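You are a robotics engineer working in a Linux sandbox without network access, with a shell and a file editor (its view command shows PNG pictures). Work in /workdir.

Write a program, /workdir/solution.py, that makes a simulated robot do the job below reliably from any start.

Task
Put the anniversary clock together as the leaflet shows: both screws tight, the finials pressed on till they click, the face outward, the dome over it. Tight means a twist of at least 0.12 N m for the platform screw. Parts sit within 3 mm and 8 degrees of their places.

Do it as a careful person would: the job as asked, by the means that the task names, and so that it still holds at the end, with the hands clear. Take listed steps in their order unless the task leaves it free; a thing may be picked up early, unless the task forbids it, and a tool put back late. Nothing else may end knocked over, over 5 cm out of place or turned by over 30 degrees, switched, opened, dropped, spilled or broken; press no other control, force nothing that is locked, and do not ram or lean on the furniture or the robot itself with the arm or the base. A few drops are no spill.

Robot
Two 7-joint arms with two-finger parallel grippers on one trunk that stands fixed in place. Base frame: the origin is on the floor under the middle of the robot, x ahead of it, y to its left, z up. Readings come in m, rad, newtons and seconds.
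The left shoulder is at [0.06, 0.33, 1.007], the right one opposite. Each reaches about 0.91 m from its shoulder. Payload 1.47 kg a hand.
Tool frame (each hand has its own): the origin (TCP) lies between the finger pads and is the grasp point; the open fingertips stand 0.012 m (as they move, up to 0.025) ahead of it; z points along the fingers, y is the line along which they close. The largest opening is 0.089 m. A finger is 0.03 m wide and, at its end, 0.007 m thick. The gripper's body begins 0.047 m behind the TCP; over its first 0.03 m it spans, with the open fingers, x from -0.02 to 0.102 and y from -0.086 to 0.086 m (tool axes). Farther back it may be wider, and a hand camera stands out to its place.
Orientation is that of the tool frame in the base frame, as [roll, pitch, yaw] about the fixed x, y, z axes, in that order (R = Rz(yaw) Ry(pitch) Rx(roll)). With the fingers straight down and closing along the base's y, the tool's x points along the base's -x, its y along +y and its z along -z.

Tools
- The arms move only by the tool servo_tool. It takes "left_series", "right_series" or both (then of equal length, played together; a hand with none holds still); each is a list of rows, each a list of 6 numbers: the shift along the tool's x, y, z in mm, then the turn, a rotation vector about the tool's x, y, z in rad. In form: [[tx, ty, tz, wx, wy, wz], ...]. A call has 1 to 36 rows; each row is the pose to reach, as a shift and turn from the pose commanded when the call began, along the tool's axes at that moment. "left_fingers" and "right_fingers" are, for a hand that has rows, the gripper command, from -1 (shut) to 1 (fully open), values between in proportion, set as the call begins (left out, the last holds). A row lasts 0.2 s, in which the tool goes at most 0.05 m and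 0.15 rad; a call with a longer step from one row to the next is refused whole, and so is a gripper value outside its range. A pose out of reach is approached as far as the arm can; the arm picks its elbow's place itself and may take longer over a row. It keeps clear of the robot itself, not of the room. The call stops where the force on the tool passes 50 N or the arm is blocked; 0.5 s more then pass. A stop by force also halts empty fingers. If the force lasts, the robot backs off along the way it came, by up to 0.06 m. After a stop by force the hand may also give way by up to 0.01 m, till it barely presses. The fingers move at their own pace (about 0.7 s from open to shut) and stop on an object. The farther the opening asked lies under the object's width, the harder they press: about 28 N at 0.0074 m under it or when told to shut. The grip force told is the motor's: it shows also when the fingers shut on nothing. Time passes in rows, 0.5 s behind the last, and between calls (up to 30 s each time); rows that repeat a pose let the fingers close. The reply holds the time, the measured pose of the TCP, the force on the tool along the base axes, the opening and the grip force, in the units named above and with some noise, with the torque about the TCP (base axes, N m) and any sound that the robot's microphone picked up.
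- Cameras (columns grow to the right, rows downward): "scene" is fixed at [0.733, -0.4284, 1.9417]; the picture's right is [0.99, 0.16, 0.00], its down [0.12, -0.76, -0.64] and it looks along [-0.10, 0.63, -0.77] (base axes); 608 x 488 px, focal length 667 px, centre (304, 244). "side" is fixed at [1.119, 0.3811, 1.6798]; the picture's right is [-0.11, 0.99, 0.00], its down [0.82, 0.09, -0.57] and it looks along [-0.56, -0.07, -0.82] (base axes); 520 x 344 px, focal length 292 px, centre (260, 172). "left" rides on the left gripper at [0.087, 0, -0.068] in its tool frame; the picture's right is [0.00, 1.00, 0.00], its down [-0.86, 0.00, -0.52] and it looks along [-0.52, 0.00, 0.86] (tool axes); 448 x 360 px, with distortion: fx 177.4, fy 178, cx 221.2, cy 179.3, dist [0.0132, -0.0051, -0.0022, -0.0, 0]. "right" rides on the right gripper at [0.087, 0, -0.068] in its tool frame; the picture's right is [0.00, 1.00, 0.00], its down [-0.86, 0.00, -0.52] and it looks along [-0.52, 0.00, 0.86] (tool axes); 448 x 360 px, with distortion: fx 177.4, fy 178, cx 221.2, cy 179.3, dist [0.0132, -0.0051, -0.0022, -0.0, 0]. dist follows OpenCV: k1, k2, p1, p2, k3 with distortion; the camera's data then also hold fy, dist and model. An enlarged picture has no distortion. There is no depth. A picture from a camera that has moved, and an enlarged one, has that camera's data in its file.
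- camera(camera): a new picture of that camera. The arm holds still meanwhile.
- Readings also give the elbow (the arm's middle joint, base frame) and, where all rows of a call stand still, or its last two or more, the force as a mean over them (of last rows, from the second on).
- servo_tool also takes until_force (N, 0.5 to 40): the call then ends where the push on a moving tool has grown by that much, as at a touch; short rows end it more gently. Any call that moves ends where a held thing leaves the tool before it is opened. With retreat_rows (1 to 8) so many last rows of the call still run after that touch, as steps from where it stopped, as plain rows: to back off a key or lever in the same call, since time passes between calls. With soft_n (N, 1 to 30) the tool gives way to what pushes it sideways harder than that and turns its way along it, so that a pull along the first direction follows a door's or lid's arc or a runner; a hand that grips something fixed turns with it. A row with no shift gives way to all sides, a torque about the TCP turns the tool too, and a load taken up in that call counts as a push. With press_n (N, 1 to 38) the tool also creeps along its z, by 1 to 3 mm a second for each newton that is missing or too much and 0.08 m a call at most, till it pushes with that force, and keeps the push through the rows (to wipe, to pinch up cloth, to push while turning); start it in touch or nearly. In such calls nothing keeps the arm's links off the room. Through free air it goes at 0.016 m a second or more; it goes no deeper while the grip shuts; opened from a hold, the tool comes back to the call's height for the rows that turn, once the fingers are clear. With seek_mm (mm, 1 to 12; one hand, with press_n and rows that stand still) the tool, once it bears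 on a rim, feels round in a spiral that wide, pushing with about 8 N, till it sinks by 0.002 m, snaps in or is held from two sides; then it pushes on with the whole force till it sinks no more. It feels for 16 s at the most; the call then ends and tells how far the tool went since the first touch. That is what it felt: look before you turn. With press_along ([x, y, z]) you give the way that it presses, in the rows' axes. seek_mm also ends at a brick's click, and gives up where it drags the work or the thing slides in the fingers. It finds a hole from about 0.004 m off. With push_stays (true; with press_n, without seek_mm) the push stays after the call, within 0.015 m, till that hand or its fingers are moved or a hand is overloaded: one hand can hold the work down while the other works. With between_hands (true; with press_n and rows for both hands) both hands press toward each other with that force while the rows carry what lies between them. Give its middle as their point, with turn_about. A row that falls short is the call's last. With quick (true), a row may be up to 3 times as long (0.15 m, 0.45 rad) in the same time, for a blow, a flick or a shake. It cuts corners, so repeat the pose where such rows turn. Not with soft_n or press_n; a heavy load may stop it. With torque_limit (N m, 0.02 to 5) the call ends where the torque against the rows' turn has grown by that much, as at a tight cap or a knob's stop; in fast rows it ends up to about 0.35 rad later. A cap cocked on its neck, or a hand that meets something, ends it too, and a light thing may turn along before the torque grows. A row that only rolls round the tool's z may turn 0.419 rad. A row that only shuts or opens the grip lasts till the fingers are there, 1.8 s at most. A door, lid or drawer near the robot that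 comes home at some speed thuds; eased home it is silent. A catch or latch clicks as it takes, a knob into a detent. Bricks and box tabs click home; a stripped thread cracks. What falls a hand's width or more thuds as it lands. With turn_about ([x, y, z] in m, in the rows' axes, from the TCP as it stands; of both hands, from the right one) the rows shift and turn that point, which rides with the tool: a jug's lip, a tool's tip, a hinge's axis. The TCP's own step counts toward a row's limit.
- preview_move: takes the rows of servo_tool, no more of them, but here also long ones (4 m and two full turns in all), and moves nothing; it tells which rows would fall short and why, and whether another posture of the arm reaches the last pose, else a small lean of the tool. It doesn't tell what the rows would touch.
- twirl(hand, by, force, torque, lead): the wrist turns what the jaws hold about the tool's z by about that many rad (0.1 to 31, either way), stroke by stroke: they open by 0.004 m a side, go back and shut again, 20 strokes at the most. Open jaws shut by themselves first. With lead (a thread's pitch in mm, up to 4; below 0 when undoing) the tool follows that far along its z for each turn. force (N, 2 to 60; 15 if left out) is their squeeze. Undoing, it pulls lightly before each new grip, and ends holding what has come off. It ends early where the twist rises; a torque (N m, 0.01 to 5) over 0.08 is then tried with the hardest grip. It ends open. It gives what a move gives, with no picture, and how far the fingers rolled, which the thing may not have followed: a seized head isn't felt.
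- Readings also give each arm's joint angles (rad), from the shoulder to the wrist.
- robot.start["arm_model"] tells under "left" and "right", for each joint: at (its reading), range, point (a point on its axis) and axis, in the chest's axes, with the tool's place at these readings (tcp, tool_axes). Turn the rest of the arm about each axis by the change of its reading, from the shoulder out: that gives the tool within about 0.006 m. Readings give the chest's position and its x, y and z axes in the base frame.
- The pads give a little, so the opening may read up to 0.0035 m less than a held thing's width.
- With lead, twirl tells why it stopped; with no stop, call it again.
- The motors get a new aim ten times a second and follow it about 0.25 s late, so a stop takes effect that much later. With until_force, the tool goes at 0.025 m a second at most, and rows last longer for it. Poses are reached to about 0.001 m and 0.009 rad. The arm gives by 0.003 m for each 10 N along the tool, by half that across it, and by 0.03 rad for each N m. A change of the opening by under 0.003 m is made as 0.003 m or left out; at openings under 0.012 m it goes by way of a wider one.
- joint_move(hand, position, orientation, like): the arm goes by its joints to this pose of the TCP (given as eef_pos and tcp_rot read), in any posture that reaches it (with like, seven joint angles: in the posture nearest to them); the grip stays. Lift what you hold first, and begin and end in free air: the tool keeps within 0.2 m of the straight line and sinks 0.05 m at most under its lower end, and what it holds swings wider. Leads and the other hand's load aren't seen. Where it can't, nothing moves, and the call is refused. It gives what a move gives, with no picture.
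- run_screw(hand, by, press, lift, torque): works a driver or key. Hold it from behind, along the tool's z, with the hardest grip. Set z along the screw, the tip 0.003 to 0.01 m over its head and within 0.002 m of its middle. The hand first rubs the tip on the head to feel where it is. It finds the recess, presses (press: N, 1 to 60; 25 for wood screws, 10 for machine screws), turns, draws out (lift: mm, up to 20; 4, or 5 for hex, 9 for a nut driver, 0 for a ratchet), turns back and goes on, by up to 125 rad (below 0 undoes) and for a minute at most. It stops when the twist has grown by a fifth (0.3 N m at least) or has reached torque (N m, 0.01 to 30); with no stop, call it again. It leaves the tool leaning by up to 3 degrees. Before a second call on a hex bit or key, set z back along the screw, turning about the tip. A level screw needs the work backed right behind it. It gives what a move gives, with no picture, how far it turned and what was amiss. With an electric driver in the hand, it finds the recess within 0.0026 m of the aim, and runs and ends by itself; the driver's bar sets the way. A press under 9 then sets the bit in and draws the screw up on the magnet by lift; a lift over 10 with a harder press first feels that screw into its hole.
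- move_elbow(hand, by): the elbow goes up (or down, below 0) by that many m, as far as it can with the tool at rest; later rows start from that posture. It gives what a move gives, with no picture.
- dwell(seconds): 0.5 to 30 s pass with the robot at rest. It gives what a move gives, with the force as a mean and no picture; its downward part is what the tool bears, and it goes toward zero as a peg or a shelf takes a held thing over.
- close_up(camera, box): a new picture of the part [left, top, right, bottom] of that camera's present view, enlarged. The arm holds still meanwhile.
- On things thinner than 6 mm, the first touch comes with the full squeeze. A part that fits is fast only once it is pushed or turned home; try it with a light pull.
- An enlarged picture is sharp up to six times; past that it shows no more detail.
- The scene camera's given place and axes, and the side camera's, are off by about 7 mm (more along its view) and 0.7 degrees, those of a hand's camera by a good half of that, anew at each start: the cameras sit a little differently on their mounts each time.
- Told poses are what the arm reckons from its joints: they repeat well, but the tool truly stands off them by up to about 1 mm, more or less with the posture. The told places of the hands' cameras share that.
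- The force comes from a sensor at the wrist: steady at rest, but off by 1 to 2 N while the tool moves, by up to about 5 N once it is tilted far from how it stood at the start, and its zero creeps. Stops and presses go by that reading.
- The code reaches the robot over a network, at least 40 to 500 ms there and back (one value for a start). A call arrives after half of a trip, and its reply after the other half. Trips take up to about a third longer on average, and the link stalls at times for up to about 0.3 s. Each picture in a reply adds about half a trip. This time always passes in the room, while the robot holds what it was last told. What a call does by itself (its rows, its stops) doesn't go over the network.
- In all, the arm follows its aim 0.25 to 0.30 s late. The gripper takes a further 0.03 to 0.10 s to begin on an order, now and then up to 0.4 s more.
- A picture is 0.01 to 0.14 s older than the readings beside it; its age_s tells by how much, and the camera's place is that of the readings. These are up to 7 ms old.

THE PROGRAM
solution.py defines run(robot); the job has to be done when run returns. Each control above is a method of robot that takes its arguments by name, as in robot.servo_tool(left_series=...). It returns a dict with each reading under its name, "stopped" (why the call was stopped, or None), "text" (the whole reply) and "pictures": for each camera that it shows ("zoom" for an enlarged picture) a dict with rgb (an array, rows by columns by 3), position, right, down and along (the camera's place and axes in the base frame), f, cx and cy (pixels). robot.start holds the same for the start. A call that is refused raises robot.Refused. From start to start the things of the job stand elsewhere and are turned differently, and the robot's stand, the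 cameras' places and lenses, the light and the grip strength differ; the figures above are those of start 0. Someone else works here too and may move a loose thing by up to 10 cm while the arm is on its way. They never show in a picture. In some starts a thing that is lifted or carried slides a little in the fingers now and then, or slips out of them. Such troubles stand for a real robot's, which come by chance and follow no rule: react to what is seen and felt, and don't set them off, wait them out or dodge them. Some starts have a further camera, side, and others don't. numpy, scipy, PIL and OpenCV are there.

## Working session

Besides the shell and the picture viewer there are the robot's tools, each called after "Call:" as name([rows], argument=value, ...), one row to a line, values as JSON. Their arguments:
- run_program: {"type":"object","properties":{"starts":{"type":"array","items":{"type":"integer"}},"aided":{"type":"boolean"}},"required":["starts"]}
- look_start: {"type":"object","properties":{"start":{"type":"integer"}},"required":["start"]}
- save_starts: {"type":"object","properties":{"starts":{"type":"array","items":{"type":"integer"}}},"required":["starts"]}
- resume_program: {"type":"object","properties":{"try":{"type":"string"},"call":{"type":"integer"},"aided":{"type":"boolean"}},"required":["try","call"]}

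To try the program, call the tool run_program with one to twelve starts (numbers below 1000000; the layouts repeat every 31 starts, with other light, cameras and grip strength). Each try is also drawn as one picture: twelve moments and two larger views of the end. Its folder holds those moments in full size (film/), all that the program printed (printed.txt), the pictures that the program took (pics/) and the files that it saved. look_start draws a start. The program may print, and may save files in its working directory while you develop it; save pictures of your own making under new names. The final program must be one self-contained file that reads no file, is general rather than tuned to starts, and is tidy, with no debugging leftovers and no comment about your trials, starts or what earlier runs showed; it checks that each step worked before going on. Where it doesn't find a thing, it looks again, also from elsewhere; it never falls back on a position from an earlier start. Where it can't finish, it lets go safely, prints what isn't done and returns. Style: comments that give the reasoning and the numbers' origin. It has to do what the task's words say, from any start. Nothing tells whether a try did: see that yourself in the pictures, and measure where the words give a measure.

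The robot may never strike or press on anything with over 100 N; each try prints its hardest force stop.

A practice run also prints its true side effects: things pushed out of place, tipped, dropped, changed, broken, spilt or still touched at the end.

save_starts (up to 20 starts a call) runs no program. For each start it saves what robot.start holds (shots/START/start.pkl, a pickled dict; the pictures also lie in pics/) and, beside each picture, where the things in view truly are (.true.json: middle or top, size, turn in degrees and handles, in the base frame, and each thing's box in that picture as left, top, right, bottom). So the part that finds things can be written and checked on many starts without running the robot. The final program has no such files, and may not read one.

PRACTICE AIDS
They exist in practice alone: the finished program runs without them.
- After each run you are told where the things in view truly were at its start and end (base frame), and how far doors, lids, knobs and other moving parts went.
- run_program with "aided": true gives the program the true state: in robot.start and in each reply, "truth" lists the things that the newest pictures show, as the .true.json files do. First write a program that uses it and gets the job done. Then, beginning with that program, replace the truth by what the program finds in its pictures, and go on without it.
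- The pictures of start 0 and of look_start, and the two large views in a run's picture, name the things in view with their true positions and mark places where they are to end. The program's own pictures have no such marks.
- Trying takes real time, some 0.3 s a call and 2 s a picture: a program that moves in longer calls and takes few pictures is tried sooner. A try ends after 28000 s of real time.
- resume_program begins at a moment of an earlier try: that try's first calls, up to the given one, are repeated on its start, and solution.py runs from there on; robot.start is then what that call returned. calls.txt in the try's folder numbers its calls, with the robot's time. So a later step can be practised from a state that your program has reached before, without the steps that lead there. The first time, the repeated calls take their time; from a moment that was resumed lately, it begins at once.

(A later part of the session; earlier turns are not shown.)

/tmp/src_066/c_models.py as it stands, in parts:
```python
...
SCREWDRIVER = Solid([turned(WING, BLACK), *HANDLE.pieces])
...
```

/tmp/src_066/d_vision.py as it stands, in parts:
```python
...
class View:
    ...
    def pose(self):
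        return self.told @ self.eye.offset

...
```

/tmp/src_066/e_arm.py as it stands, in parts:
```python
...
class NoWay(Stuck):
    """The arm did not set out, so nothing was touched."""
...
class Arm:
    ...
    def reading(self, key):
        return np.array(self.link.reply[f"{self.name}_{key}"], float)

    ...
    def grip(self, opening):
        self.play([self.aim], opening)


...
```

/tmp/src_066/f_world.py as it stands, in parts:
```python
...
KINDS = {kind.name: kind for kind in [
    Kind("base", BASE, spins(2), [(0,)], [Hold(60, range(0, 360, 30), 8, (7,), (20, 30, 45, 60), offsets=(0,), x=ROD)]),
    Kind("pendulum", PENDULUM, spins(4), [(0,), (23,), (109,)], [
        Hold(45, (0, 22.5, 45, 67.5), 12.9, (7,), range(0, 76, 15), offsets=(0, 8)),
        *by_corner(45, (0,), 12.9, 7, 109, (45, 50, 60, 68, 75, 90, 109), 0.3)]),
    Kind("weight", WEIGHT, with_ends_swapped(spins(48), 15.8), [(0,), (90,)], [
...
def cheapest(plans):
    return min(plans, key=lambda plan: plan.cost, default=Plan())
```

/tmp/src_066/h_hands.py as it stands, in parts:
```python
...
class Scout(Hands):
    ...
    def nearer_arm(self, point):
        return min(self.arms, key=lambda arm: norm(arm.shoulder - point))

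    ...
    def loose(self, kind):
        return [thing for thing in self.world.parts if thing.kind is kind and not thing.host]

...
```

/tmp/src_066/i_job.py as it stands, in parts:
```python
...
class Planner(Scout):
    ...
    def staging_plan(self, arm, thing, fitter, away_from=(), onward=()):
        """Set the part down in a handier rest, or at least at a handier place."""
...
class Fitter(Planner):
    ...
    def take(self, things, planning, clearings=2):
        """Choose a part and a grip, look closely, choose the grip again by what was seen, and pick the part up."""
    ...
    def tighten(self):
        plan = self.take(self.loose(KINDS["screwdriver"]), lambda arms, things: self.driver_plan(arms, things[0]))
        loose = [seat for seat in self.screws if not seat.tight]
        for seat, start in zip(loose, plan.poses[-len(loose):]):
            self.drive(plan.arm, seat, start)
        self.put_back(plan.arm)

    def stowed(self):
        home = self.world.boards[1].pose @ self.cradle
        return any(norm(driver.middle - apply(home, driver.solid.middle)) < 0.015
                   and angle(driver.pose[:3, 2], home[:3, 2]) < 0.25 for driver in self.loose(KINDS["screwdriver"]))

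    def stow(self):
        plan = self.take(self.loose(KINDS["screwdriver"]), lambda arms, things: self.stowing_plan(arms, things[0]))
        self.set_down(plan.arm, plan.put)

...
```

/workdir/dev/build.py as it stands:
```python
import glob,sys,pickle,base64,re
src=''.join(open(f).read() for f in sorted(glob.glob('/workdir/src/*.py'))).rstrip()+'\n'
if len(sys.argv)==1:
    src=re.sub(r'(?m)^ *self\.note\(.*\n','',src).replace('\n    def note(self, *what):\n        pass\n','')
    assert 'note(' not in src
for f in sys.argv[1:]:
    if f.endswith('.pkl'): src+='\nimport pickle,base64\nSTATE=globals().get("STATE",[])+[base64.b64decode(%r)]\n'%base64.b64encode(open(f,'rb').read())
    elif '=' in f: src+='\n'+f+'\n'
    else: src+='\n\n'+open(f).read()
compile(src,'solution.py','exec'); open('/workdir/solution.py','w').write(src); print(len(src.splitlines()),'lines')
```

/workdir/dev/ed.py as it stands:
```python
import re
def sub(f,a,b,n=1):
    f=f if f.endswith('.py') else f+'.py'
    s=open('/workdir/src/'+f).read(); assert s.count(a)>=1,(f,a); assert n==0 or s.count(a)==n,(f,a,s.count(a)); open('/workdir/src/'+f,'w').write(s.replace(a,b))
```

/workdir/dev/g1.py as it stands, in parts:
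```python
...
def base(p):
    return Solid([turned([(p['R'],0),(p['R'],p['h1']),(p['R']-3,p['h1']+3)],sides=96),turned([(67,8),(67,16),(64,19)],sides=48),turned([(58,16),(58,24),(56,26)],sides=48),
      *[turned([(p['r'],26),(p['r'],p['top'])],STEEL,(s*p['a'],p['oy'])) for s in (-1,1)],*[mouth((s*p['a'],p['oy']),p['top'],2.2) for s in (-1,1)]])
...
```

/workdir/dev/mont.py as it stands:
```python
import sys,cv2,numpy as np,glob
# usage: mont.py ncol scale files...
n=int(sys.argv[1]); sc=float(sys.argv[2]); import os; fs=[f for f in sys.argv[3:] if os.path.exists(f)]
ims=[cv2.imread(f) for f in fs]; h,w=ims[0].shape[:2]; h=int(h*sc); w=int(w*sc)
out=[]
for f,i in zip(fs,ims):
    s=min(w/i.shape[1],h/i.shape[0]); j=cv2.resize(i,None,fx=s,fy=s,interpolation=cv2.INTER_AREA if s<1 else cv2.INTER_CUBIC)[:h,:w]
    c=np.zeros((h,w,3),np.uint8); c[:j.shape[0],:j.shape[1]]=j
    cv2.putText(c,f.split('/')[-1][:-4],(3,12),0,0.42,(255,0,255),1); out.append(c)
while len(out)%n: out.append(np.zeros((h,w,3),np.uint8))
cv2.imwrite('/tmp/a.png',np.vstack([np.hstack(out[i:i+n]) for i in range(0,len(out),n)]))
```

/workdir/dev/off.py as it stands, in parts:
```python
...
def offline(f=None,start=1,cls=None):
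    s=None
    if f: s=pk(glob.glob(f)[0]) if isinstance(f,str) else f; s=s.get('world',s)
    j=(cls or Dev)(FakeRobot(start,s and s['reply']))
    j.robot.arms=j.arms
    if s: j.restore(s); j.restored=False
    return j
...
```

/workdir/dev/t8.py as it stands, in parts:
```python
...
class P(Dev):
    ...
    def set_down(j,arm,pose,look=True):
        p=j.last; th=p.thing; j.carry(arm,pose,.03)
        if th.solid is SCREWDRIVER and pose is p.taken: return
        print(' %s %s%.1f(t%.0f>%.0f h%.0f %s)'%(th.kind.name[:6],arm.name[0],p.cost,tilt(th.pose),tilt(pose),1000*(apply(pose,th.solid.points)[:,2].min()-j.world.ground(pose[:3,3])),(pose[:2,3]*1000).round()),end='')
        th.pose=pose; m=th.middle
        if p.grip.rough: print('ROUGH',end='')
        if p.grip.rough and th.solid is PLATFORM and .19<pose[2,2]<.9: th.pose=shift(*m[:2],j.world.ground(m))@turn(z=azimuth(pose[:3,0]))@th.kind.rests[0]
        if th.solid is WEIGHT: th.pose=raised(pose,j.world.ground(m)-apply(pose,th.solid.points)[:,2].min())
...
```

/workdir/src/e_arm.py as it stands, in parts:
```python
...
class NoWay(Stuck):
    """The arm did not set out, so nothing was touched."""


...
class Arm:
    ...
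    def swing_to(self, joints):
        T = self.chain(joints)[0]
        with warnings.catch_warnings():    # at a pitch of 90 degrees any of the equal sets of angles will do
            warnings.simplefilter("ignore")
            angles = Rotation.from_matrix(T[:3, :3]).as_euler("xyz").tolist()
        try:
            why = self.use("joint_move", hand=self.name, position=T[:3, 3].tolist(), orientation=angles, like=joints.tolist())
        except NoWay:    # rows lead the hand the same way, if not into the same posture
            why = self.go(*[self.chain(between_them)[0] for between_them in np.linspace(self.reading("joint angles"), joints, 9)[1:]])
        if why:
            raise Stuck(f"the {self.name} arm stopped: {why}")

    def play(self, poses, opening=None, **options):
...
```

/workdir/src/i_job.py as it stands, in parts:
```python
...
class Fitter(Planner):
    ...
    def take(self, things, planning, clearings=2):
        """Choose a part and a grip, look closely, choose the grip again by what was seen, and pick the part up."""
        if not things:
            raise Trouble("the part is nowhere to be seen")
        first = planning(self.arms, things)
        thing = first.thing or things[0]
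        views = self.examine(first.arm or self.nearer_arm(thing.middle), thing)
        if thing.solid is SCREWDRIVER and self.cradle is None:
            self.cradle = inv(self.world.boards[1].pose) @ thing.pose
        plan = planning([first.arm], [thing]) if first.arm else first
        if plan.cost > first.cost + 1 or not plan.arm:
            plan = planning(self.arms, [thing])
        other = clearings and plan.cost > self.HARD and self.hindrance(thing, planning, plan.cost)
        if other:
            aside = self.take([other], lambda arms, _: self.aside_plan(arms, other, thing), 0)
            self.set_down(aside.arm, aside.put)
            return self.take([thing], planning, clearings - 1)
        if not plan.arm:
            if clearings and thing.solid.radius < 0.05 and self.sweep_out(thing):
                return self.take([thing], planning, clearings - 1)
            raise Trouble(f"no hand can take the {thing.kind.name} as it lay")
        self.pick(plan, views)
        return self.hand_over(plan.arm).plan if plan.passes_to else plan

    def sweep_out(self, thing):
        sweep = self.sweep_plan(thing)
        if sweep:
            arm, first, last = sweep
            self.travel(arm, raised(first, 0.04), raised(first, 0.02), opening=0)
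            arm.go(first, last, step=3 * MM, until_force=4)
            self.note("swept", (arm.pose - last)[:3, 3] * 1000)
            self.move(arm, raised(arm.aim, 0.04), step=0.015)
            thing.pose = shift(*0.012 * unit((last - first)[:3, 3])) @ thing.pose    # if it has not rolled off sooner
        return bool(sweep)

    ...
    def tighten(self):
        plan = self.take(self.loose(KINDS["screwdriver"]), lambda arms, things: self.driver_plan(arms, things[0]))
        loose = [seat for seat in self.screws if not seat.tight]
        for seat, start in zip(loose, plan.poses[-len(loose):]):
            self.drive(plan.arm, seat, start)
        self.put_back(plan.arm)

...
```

```bash
cd /workdir; export OMP_NUM_THREADS=1 OPENBLAS_NUM_THREADS=1
cat > /tmp/e6.py <<'E'
exec(open('/workdir/dev/ed.py').read())
sub('i_job','''        if not plan.arm:
            if clearings and thing.solid.radius < 0.05 and self.sweep_out(thing):
                return self.take([thing], planning, clearings - 1)
''','''        if not plan.arm:
            if clearings and (self.lay_out(thing) if thing.solid is SCREWDRIVER
                              else thing.solid.radius < 0.05 and self.sweep_out(thing)):
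                return self.take([thing], planning, clearings - 1)
''')
sub('i_job','''    def sweep_out(self, thing):
''','''    def lay_out(self, driver):
        """Out of its cradle, and with its handle toward the arm, the driver can be taken with more of a lean."""
        fitter = self.nearer_arm(self.base.middle)
        plan = self.take([driver], lambda arms, _: cheapest(self.staging_plan(arm, driver, fitter) for arm in arms), 0)
        self.set_down(plan.arm, plan.put, look=False)    # in such a grip the hand may hide the blade
        return True

    def sweep_out(self, thing):
''')
sub('i_job','''things[0]))
        self.set_down(plan.arm, plan.put)
''','''things[0]))
        self.set_down(plan.arm, plan.put, look=plan.grip.pose[2, 0] < 0)    # the blade only shows from its own side
''')
sub('e_arm','''np.linspace(self.reading("joint angles"), joints, 9)[1:]])
''','''np.linspace(self.reading("joint angles"), joints, 9)[1:]])
            if why and ("out of reach" in why or "other arm" in why):
                raise NoWay(f"the {self.name} arm found no way: {why}")
''')
sub('e_arm','''"""The arm did not set out, so nothing was touched."""''','''"""The arm found no way through free air; nothing was touched."""''')
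E
python /tmp/e6.py; python dev/build.py dev/dbg.py KEEP=1 MAXT=12
cat > /tmp/r3.py <<'E'
__name__='x'; exec(open('/workdir/dev/t8.py').read())
class R(P):
    def hindrance(j,*a): return None
    def examine(j,arm,thing): return []
f='/workdir/runs/066_start106/n0535_examine_screwdriver0.pkl'
j=offline(f,1,R); d=j.loose(KINDS['screwdriver'])[0]; d.pose=pk(f)['T']; t0=time.time()
j.tighten(); print(' | tight',[s.tight for s in j.screws],'stowed',j.stowed(),'%.0fs'%(time.time()-t0),flush=True)
j.stow(); print(' | stowed',j.stowed(),'%.0fs'%(time.time()-t0))
E
timeout 170 python /tmp/r3.py
```

```text
3306 lines
 screwd l1.4(t83>83 h0 [661. 536.]) drv l3.5 noway12 | tight [True, True] stowed False 8s
 screwd l1.2(t83>83 h-1 [641. 200.]) | stowed True 8s
```

```bash
cd /workdir; export OMP_NUM_THREADS=1 OPENBLAS_NUM_THREADS=1; python dev/build.py; python -m py_compile solution.py && echo compiled; grep -n "note(\|open(\|pickle\|imwrite\|/workdir\|truth" solution.py; python -m pyflakes solution.py 2>/dev/null | head; head -40 solution.py; grep -n -i "start [0-9]\|trial\|earlier run\|debug" solution.py; cp -r src /tmp/src_067; cp solution.py /tmp/solution_067.py
```

```text
3161 lines
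compiled
"""Put the anniversary clock together as its leaflet shows.

Seeing: every part has a model of convex pieces. Panoramas from the hand cameras are laid onto a chart of the table,
where silhouettes tell the parts apart; close views then fit each model's outline to the edges in the picture.
Planning: grips, postures and ways are chosen by their cost against those models. A part that can't go straight to
its place is first set down for a better grip, and one that is hemmed in is freed.
Doing: each part is looked at before it is taken, in the fingers and on its place, and is put on by touch.
Whatever fails raises Trouble; the hands are then freed, the table is surveyed anew and the step is tried again.
"""

import collections
import contextlib
import functools
import itertools
import warnings

import cv2
import numpy as np
from numpy.linalg import inv
from scipy import ndimage
from scipy.spatial import ConvexHull, cKDTree
from scipy.spatial.transform import Rotation

MM = 1e-3
UP = np.array([0.0, 0.0, 1.0])
HANDS = ("left", "right")


# ---------------------------------------------------------------- poses (4 x 4 matrices)

def unit(v):
    v = np.asarray(v, float)
    return v / max(np.linalg.norm(v), 1e-12)


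def norm(v):
    return float(np.linalg.norm(v))


def shift(x=0.0, y=0.0, z=0.0):
```

Call:
run_program(starts=[108,109,110,111])

```text
start 108: the program ran to its end; ended at 2481 s after 1486 calls; force stops 0; side effects: none; picture: runs/067_start108/film.png
truly, at the start (base frame, m): clock base middle [0.628, 0.097, 0.788], turned 85.0 degrees; pendulum middle [0.786, 0.23, 0.771], turned 23.0 degrees; pendulum weight middle [0.545, 0.329, 0.756], turned 96.0 degrees; pendulum weight middle [0.616, 0.29, 0.756], turned -121.0 degrees; pendulum weight middle [0.626, 0.531, 0.756], turned -88.0 degrees; pendulum weight middle [0.592, 0.527, 0.756], turned 20.0 degrees; pillar middle [0.65, 0.49, 0.781], turned -90.0 degrees; pillar middle [0.649, 0.43, 0.781], turned -90.0 degrees; platform middle [0.745, 0.408, 0.764], turned 13.0 degrees; clock movement middle [0.659, -0.318, 0.769], turned -176.0 degrees; clock face middle [0.754, 0.324, 0.776], turned -90.0 degrees; clear dome middle [0.881, -0.329, 0.841], turned 12.0 degrees; platform screw middle [0.685, -0.102, 0.752], turned -156.0 degrees; platform screw middle [0.536, -0.293, 0.744], turned -120.0 degrees; finial middle [0.684, -0.268, 0.754], turned -24.0 degrees; finial middle [0.711, -0.139, 0.754], turned -89.0 degrees
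truly, at the end (base frame, m): clock base middle [0.625, 0.098, 0.788], turned 84.0 degrees; pendulum middle [0.625, 0.098, 0.797], turned -6.0 degrees; pendulum weight middle [0.611, 0.116, 0.784], turned 77.0 degrees; pendulum weight middle [0.639, 0.081, 0.784], turned -122.0 degrees; pendulum weight middle [0.643, 0.113, 0.784], turned -153.0 degrees; pendulum weight middle [0.608, 0.084, 0.784], turned -76.0 degrees; pillar middle [0.629, 0.14, 0.798], turned -123.0 degrees; pillar middle [0.621, 0.057, 0.798], turned -115.0 degrees; platform middle [0.626, 0.098, 0.837], turned -96.0 degrees; clock movement middle [0.622, 0.099, 0.857], turned -96.0 degrees; clock face middle [0.613, 0.1, 0.867], turned -96.0 degrees; clear dome middle [0.627, 0.099, 0.854], turned 53.0 degrees; platform screw middle [0.621, 0.056, 0.836], turned -168.0 degrees; platform screw middle [0.63, 0.14, 0.836], turned -102.0 degrees; finial middle [0.63, 0.116, 0.889], turned -156.0 degrees; finial middle [0.626, 0.082, 0.889], turned -147.0 degrees
While trying to fit the pillar (2 to go): the pillar is not where it was.
While trying to fit the platform (1 to go): the platform is not where it was.
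While trying to fit the screw (1 to go): the screw has slipped.
The clock is put together.

start 109: the program ran to its end; ended at 1686 s after 1015 calls; force stops 0; side effects: none; picture: runs/067_start109/film.png
truly, at the start (base frame, m): clock base middle [0.671, 0.071, 0.788], turned -78.0 degrees; pendulum middle [0.787, 0.226, 0.771], turned -6.0 degrees; pendulum weight middle [0.605, 0.337, 0.756], turned 169.0 degrees; pendulum weight middle [0.648, 0.352, 0.756], turned -119.0 degrees; pendulum weight middle [0.574, 0.275, 0.756], turned -172.0 degrees; pendulum weight middle [0.615, 0.434, 0.756], turned 61.0 degrees; pillar middle [0.66, 0.48, 0.781], turned -90.0 degrees; pillar middle [0.66, 0.42, 0.781], turned -90.0 degrees; platform middle [0.781, 0.407, 0.763], turned -169.0 degrees; clock movement middle [0.771, -0.299, 0.769], turned -12.0 degrees; clock face middle [0.765, 0.315, 0.776], turned -90.0 degrees; clear dome middle [0.725, -0.185, 0.845], turned -90.0 degrees; platform screw middle [0.648, -0.095, 0.752], turned -94.0 degrees; platform screw middle [0.572, -0.362, 0.744], turned 34.0 degrees; finial middle [0.847, -0.218, 0.746], turned 89.0 degrees; finial middle [0.641, -0.253, 0.754], turned 38.0 degrees
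truly, at the end (base frame, m): clock base middle [0.669, 0.074, 0.788], turned -78.0 degrees; pendulum middle [0.67, 0.074, 0.797], turned 12.0 degrees; pendulum weight middle [0.657, 0.055, 0.784], turned 164.0 degrees; pendulum weight middle [0.688, 0.062, 0.784], turned -136.0 degrees; pendulum weight middle [0.682, 0.093, 0.784], turned 157.0 degrees; pendulum weight middle [0.651, 0.086, 0.784], turned 50.0 degrees; pillar middle [0.678, 0.032, 0.798], turned -113.0 degrees; pillar middle [0.661, 0.115, 0.798], turned -114.0 degrees; platform middle [0.67, 0.073, 0.837], turned 102.0 degrees; clock movement middle [0.667, 0.073, 0.857], turned -77.0 degrees; clock face middle [0.658, 0.07, 0.867], turned -77.0 degrees; clear dome middle [0.671, 0.074, 0.854], turned -84.0 degrees; platform screw middle [0.661, 0.115, 0.836], turned 127.0 degrees; finial middle [0.668, 0.091, 0.889], turned -122.0 degrees; finial middle [0.676, 0.058, 0.889], turned -129.0 degrees
The clock is put together.

start 110: the program ran to its end; ended at 2243 s after 1835 calls; force stops 0; side effects: none; picture: runs/067_start110/film.png
truly, at the start (base frame, m): clock base middle [0.649, 0.085, 0.788], turned -135.0 degrees; pendulum middle [0.761, 0.234, 0.771], turned -44.0 degrees; pendulum weight middle [0.551, 0.492, 0.756], turned -77.0 degrees; pendulum weight middle [0.71, 0.56, 0.748], turned 5.0 degrees; pendulum weight middle [0.654, 0.374, 0.756], turned 155.0 degrees; pendulum weight middle [0.62, 0.285, 0.756], turned 127.0 degrees; pillar middle [0.653, 0.49, 0.781], turned -88.0 degrees; pillar middle [0.655, 0.43, 0.781], turned -88.0 degrees; platform middle [0.826, 0.388, 0.75], turned 98.0 degrees; clock movement middle [0.87, -0.294, 0.761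], turned 125.0 degrees; clock face middle [0.764, 0.328, 0.776], turned -88.0 degrees; clear dome middle [0.749, -0.155, 0.845], turned -125.0 degrees; platform screw middle [0.544, -0.099, 0.744], turned 67.0 degrees; platform screw middle [0.578, -0.365, 0.744], turned -77.0 degrees; finial middle [0.684, -0.323, 0.754], turned 71.0 degrees; finial middle [0.763, -0.289, 0.754], turned 152.0 degrees
truly, at the end (base frame, m): clock base middle [0.647, 0.085, 0.788], turned -135.0 degrees; pendulum middle [0.647, 0.085, 0.797], turned -44.0 degrees; pendulum weight middle [0.625, 0.085, 0.784], turned -136.0 degrees; pendulum weight middle [0.647, 0.107, 0.784], turned 17.0 degrees; pendulum weight middle [0.669, 0.085, 0.784], turned 136.0 degrees; pendulum weight middle [0.647, 0.063, 0.784], turned 70.0 degrees; pillar middle [0.618, 0.055, 0.798], turned -123.0 degrees; pillar middle [0.676, 0.115, 0.798], turned -113.0 degrees; platform middle [0.647, 0.085, 0.837], turned -135.0 degrees; clock movement middle [0.645, 0.088, 0.857], turned -134.0 degrees; clock face middle [0.638, 0.094, 0.867], turned -134.0 degrees; clear dome middle [0.648, 0.085, 0.854], turned -102.0 degrees; platform screw middle [0.617, 0.055, 0.836], turned -101.0 degrees; finial middle [0.66, 0.096, 0.889], turned 143.0 degrees; finial middle [0.637, 0.072, 0.889], turned -126.0 degrees
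While trying to fit the weight (3 to go): the fingers met something on their way to the weight.
While trying to fit the weight (3 to go): the fingers met something on their way to the weight.
While trying to fit the movement (1 to go): the screw's place is not where it was.
The clock is put together.

start 111: the program ran to its end; ended at 1206 s after 873 calls; force stops 0; side effects: none; picture: runs/067_start111/film.png
truly, at the start (base frame, m): clock base middle [0.425, 0.481, 0.788], turned -109.0 degrees; pendulum middle [0.356, 0.61, 0.771], turned 33.0 degrees; pendulum weight middle [0.092, 0.744, 0.756], turned 157.0 degrees; pendulum weight middle [0.133, 0.644, 0.756], turned -40.0 degrees; pendulum weight middle [0.388, 0.728, 0.756], turned 111.0 degrees; pendulum weight middle [0.261, 0.604, 0.756], turned 79.0 degrees; pillar middle [0.146, 0.762, 0.781], turned -43.0 degrees; pillar middle [0.19, 0.721, 0.781], turned -43.0 degrees; platform middle [0.286, 0.856, 0.753], turned 5.0 degrees; clock movement middle [0.72, 0.27, 0.769], turned -10.0 degrees; clock face middle [0.338, 0.726, 0.776], turned -43.0 degrees; clear dome middle [0.792, 0.387, 0.843], turned -132.0 degrees; platform screw middle [0.647, 0.125, 0.744], turned 130.0 degrees; platform screw middle [0.591, 0.388, 0.752], turned 115.0 degrees; finial middle [0.66, 0.206, 0.754], turned 131.0 degrees; finial middle [0.649, 0.245, 0.754], turned 118.0 degrees
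truly, at the end (base frame, m): clock base middle [0.425, 0.478, 0.788], turned -110.0 degrees; pendulum middle [0.425, 0.478, 0.797], turned -18.0 degrees; pendulum weight middle [0.445, 0.488, 0.784], turned 107.0 degrees; pendulum weight middle [0.415, 0.498, 0.784], turned 122.0 degrees; pendulum weight middle [0.405, 0.468, 0.784], turned 72.0 degrees; pendulum weight middle [0.435, 0.458, 0.784], turned 5.0 degrees; pillar middle [0.41, 0.438, 0.798], turned -108.0 degrees; pillar middle [0.438, 0.518, 0.798], turned -102.0 degrees; platform middle [0.425, 0.478, 0.837], turned 70.0 degrees; clock movement middle [0.421, 0.479, 0.857], turned -110.0 degrees; clock face middle [0.412, 0.482, 0.867], turned -110.0 degrees; clear dome middle [0.425, 0.477, 0.854], turned 164.0 degrees; platform screw middle [0.411, 0.438, 0.836], turned 69.0 degrees; platform screw middle [0.439, 0.517, 0.836], turned 168.0 degrees; finial middle [0.432, 0.493, 0.889], turned 155.0 degrees; finial middle [0.421, 0.461, 0.889], turned 137.0 degrees
The clock is put together.
```

```bash
cd /workdir; cmp solution.py /tmp/solution_067.py && echo same
```

```text
same
```

View /workdir/runs/067_start110/film.png

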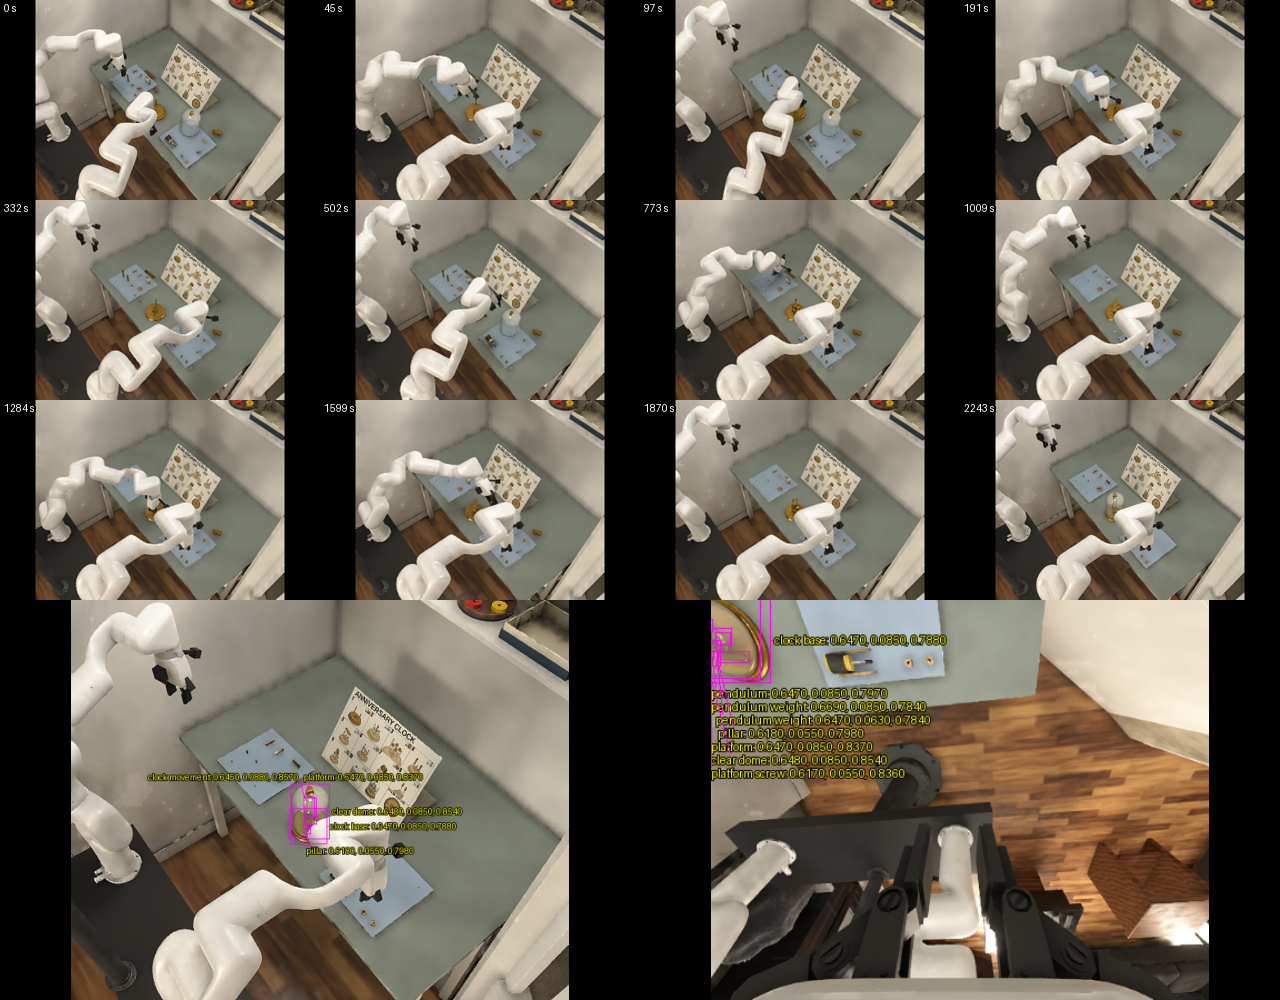

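Call:
run_program(starts=[112,113,114])

```text
start 112: the program ran to its end; ended at 1691 s after 1064 calls; force stops 0; side effects: none; picture: runs/068_start112/film.png
truly, at the start (base frame, m): clock base middle [0.672, 0.095, 0.788], turned -2.0 degrees; pendulum middle [0.676, 0.231, 0.771], turned -175.0 degrees; pendulum weight middle [0.558, 0.431, 0.756], turned 51.0 degrees; pendulum weight middle [0.577, 0.285, 0.756], turned 118.0 degrees; pendulum weight middle [0.596, 0.518, 0.756], turned -137.0 degrees; pendulum weight middle [0.736, 0.535, 0.748], turned 113.0 degrees; pillar middle [0.66, 0.48, 0.781], turned -90.0 degrees; pillar middle [0.66, 0.42, 0.781], turned -90.0 degrees; platform middle [0.802, 0.404, 0.758], turned -23.0 degrees; clock movement middle [0.868, -0.228, 0.761], turned -145.0 degrees; clock face middle [0.765, 0.315, 0.776], turned -90.0 degrees; clear dome middle [0.725, -0.185, 0.845], turned -90.0 degrees; platform screw middle [0.594, -0.353, 0.752], turned -33.0 degrees; platform screw middle [0.565, -0.378, 0.744], turned 144.0 degrees; finial middle [0.756, -0.288, 0.754], turned -169.0 degrees; finial middle [0.628, -0.238, 0.754], turned 75.0 degrees
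truly, at the end (base frame, m): clock base middle [0.668, 0.095, 0.788], turned -2.0 degrees; pendulum middle [0.667, 0.095, 0.797], turned 178.0 degrees; pendulum weight middle [0.683, 0.079, 0.784], turned -35.0 degrees; pendulum weight middle [0.684, 0.11, 0.784], turned -155.0 degrees; pendulum weight middle [0.651, 0.08, 0.784], turned 111.0 degrees; pendulum weight middle [0.652, 0.111, 0.784], turned 111.0 degrees; pillar middle [0.71, 0.093, 0.798], turned -118.0 degrees; pillar middle [0.626, 0.097, 0.798], turned -123.0 degrees; platform middle [0.668, 0.095, 0.837], turned -2.0 degrees; clock movement middle [0.668, 0.099, 0.857], turned 178.0 degrees; clock face middle [0.668, 0.109, 0.867], turned 178.0 degrees; clear dome middle [0.667, 0.096, 0.854], turned -90.0 degrees; platform screw middle [0.626, 0.096, 0.836], turned -100.0 degrees; finial middle [0.684, 0.093, 0.889], turned 130.0 degrees; finial middle [0.65, 0.094, 0.889], turned -176.0 degrees
The clock is put together.

start 113: the program ran to its end; ended at 1826 s after 1463 calls; force stops 0; side effects: none; picture: runs/068_start113/film.png
truly, at the start (base frame, m): clock base middle [0.691, 0.063, 0.788], turned -118.0 degrees; pendulum middle [0.706, 0.253, 0.779], turned 103.0 degrees; pendulum weight middle [0.566, 0.241, 0.756], turned 82.0 degrees; pendulum weight middle [0.656, 0.499, 0.748], turned 15.0 degrees; pendulum weight middle [0.582, 0.413, 0.756], turned 96.0 degrees; pendulum weight middle [0.606, 0.521, 0.748], turned -2.0 degrees; pillar middle [0.645, 0.427, 0.781], turned -91.0 degrees; pillar middle [0.645, 0.367, 0.781], turned -91.0 degrees; platform middle [0.814, 0.418, 0.752], turned 12.0 degrees; clock movement middle [0.658, -0.199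, 0.769], turned 73.0 degrees; clock face middle [0.749, 0.261, 0.776], turned -91.0 degrees; clear dome middle [0.799, -0.18, 0.845], turned -85.0 degrees; finial middle [0.608, -0.345, 0.754], turned -141.0 degrees; finial middle [0.743, -0.291, 0.754], turned -77.0 degrees; stubby screwdriver middle [0.59, -0.16, 0.764], turned -90.0 degrees; clock board middle [0.68, -0.22, 0.75], turned -90.0 degrees
truly, at the end (base frame, m): clock base middle [0.665, 0.078, 0.788], turned -101.0 degrees; pendulum middle [0.664, 0.078, 0.797], turned 79.0 degrees; pendulum weight middle [0.677, 0.06, 0.784], turned 81.0 degrees; pendulum weight middle [0.683, 0.09, 0.784], turned -4.0 degrees; pendulum weight middle [0.646, 0.066, 0.784], turned 151.0 degrees; pendulum weight middle [0.652, 0.096, 0.784], turned -40.0 degrees; pillar middle [0.656, 0.037, 0.798], turned -128.0 degrees; pillar middle [0.673, 0.119, 0.798], turned -114.0 degrees; platform middle [0.665, 0.078, 0.837], turned -101.0 degrees; clock movement middle [0.662, 0.078, 0.857], turned -102.0 degrees; clock face middle [0.653, 0.079, 0.867], turned -102.0 degrees; clear dome middle [0.666, 0.079, 0.854], turned -58.0 degrees; platform screw middle [0.656, 0.037, 0.836], turned -147.0 degrees; finial middle [0.664, 0.06, 0.889], turned -170.0 degrees; finial middle [0.671, 0.093, 0.889], turned 134.0 degrees
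While trying to fit the pendulum (1 to go): the pendulum does not sit in the fingers as it was taken.
While trying to fit the platform (1 to go): the platform slipped out of the left hand.
While trying to fit the movement (1 to go): the movement slipped out of the right hand.
The clock is put together.

start 114: the program ran to its end; ended at 1795 s after 1078 calls; force stops 0; side effects: none; picture: runs/068_start114/film.png
truly, at the start (base frame, m): clock base middle [0.589, 0.057, 0.788], turned 86.0 degrees; pendulum middle [0.72, 0.234, 0.771], turned -146.0 degrees; pendulum weight middle [0.528, 0.374, 0.748], turned -84.0 degrees; pendulum weight middle [0.541, 0.333, 0.748], turned -8.0 degrees; pendulum weight middle [0.62, 0.285, 0.756], turned 5.0 degrees; pendulum weight middle [0.568, 0.242, 0.748], turned 119.0 degrees; pillar middle [0.66, 0.48, 0.781], turned -90.0 degrees; pillar middle [0.66, 0.42, 0.781], turned -90.0 degrees; platform middle [0.772, 0.382, 0.754], turned 2.0 degrees; clock movement middle [0.696, -0.332, 0.769], turned 114.0 degrees; clock face middle [0.765, 0.315, 0.776], turned -90.0 degrees; clear dome middle [0.709, -0.184, 0.845], turned -87.0 degrees; platform screw middle [0.536, -0.369, 0.744], turned 26.0 degrees; finial middle [0.793, -0.298, 0.754], turned 25.0 degrees; finial middle [0.645, -0.286, 0.754], turned 71.0 degrees; stubby screwdriver middle [0.573, -0.165, 0.764], turned -87.0 degrees
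truly, at the end (base frame, m): clock base middle [0.587, 0.059, 0.788], turned 86.0 degrees; pendulum middle [0.587, 0.058, 0.797], turned 175.0 degrees; pendulum weight middle [0.602, 0.041, 0.784], turned 25.0 degrees; pendulum weight middle [0.57, 0.044, 0.784], turned -13.0 degrees; pendulum weight middle [0.573, 0.076, 0.784], turned -2.0 degrees; pendulum weight middle [0.605, 0.073, 0.784], turned -164.0 degrees; pillar middle [0.585, 0.017, 0.798], turned -124.0 degrees; pillar middle [0.591, 0.101, 0.798], turned -119.0 degrees; platform middle [0.587, 0.059, 0.837], turned -93.0 degrees; clock movement middle [0.584, 0.06, 0.857], turned -93.0 degrees; clock face middle [0.574, 0.06, 0.867], turned -93.0 degrees; clear dome middle [0.589, 0.059, 0.854], turned -75.0 degrees; platform screw middle [0.585, 0.017, 0.836], turned -11.0 degrees; finial middle [0.59, 0.076, 0.889], turned -172.0 degrees; finial middle [0.588, 0.042, 0.889], turned -133.0 degrees
The clock is put together.
```

```bash
cd /workdir; cmp solution.py /tmp/solution_067.py && cmp solution.py runs/068_start114/solution.py && echo same; for r in 066_start105 066_start107; do echo $r; grep " stroke " runs/$r/log.txt | awk '{v=$NF+0; if (v>=0.19) printf "%s %s; ", $1, $NF} END {print ""}'; done; python dev/mont.py 2 0.6 runs/068_start113/film.png runs/068_start114/film.png
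```

```text
same
066_start105
#711 0.2155; #898 0.2; 
066_start107
#894 0.2461; #933 0.1972; 
```

View /workdir/runs/068_start113/film.png

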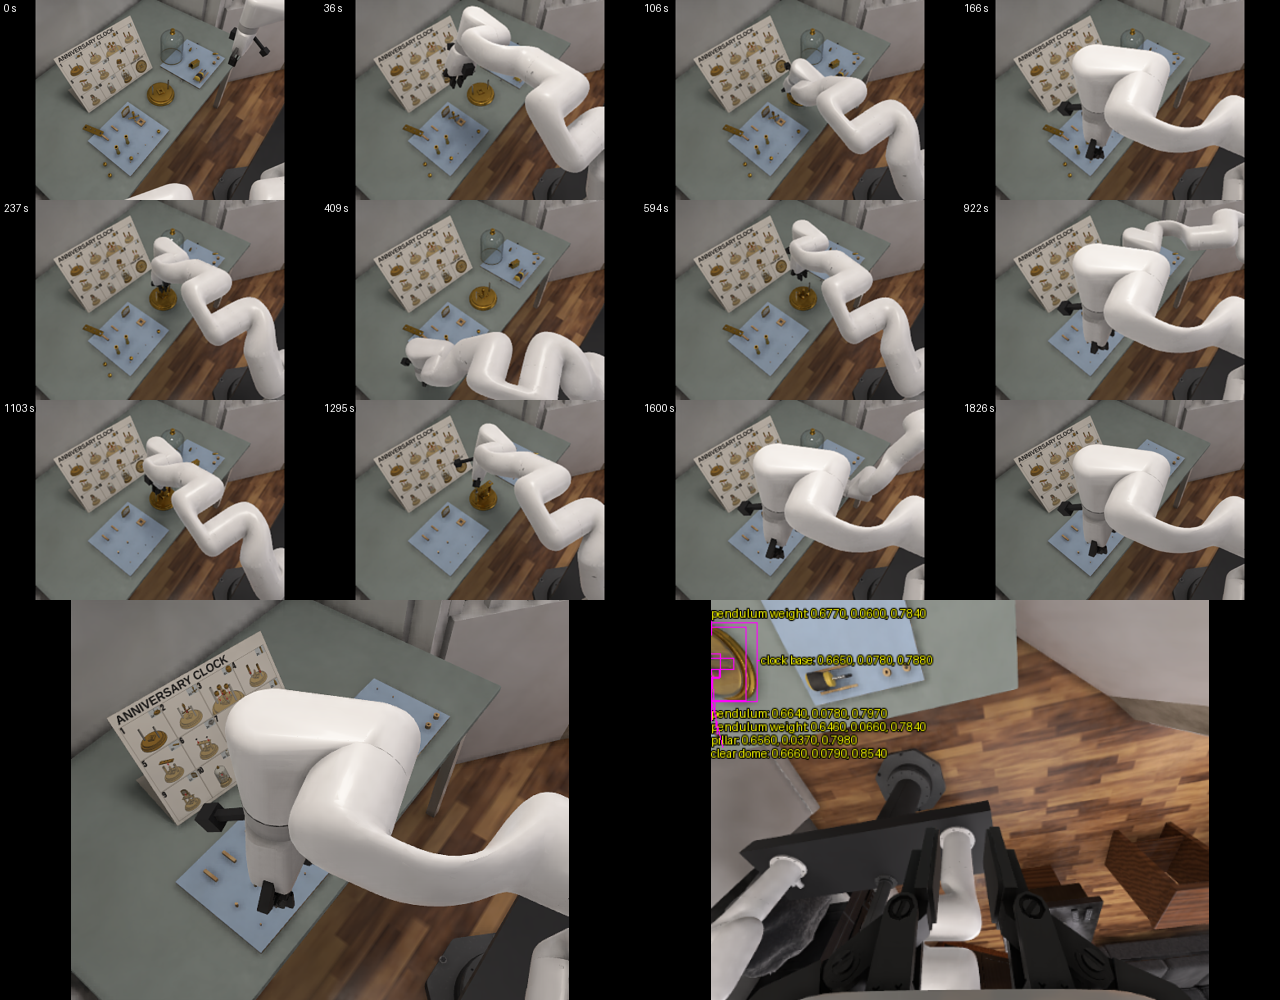

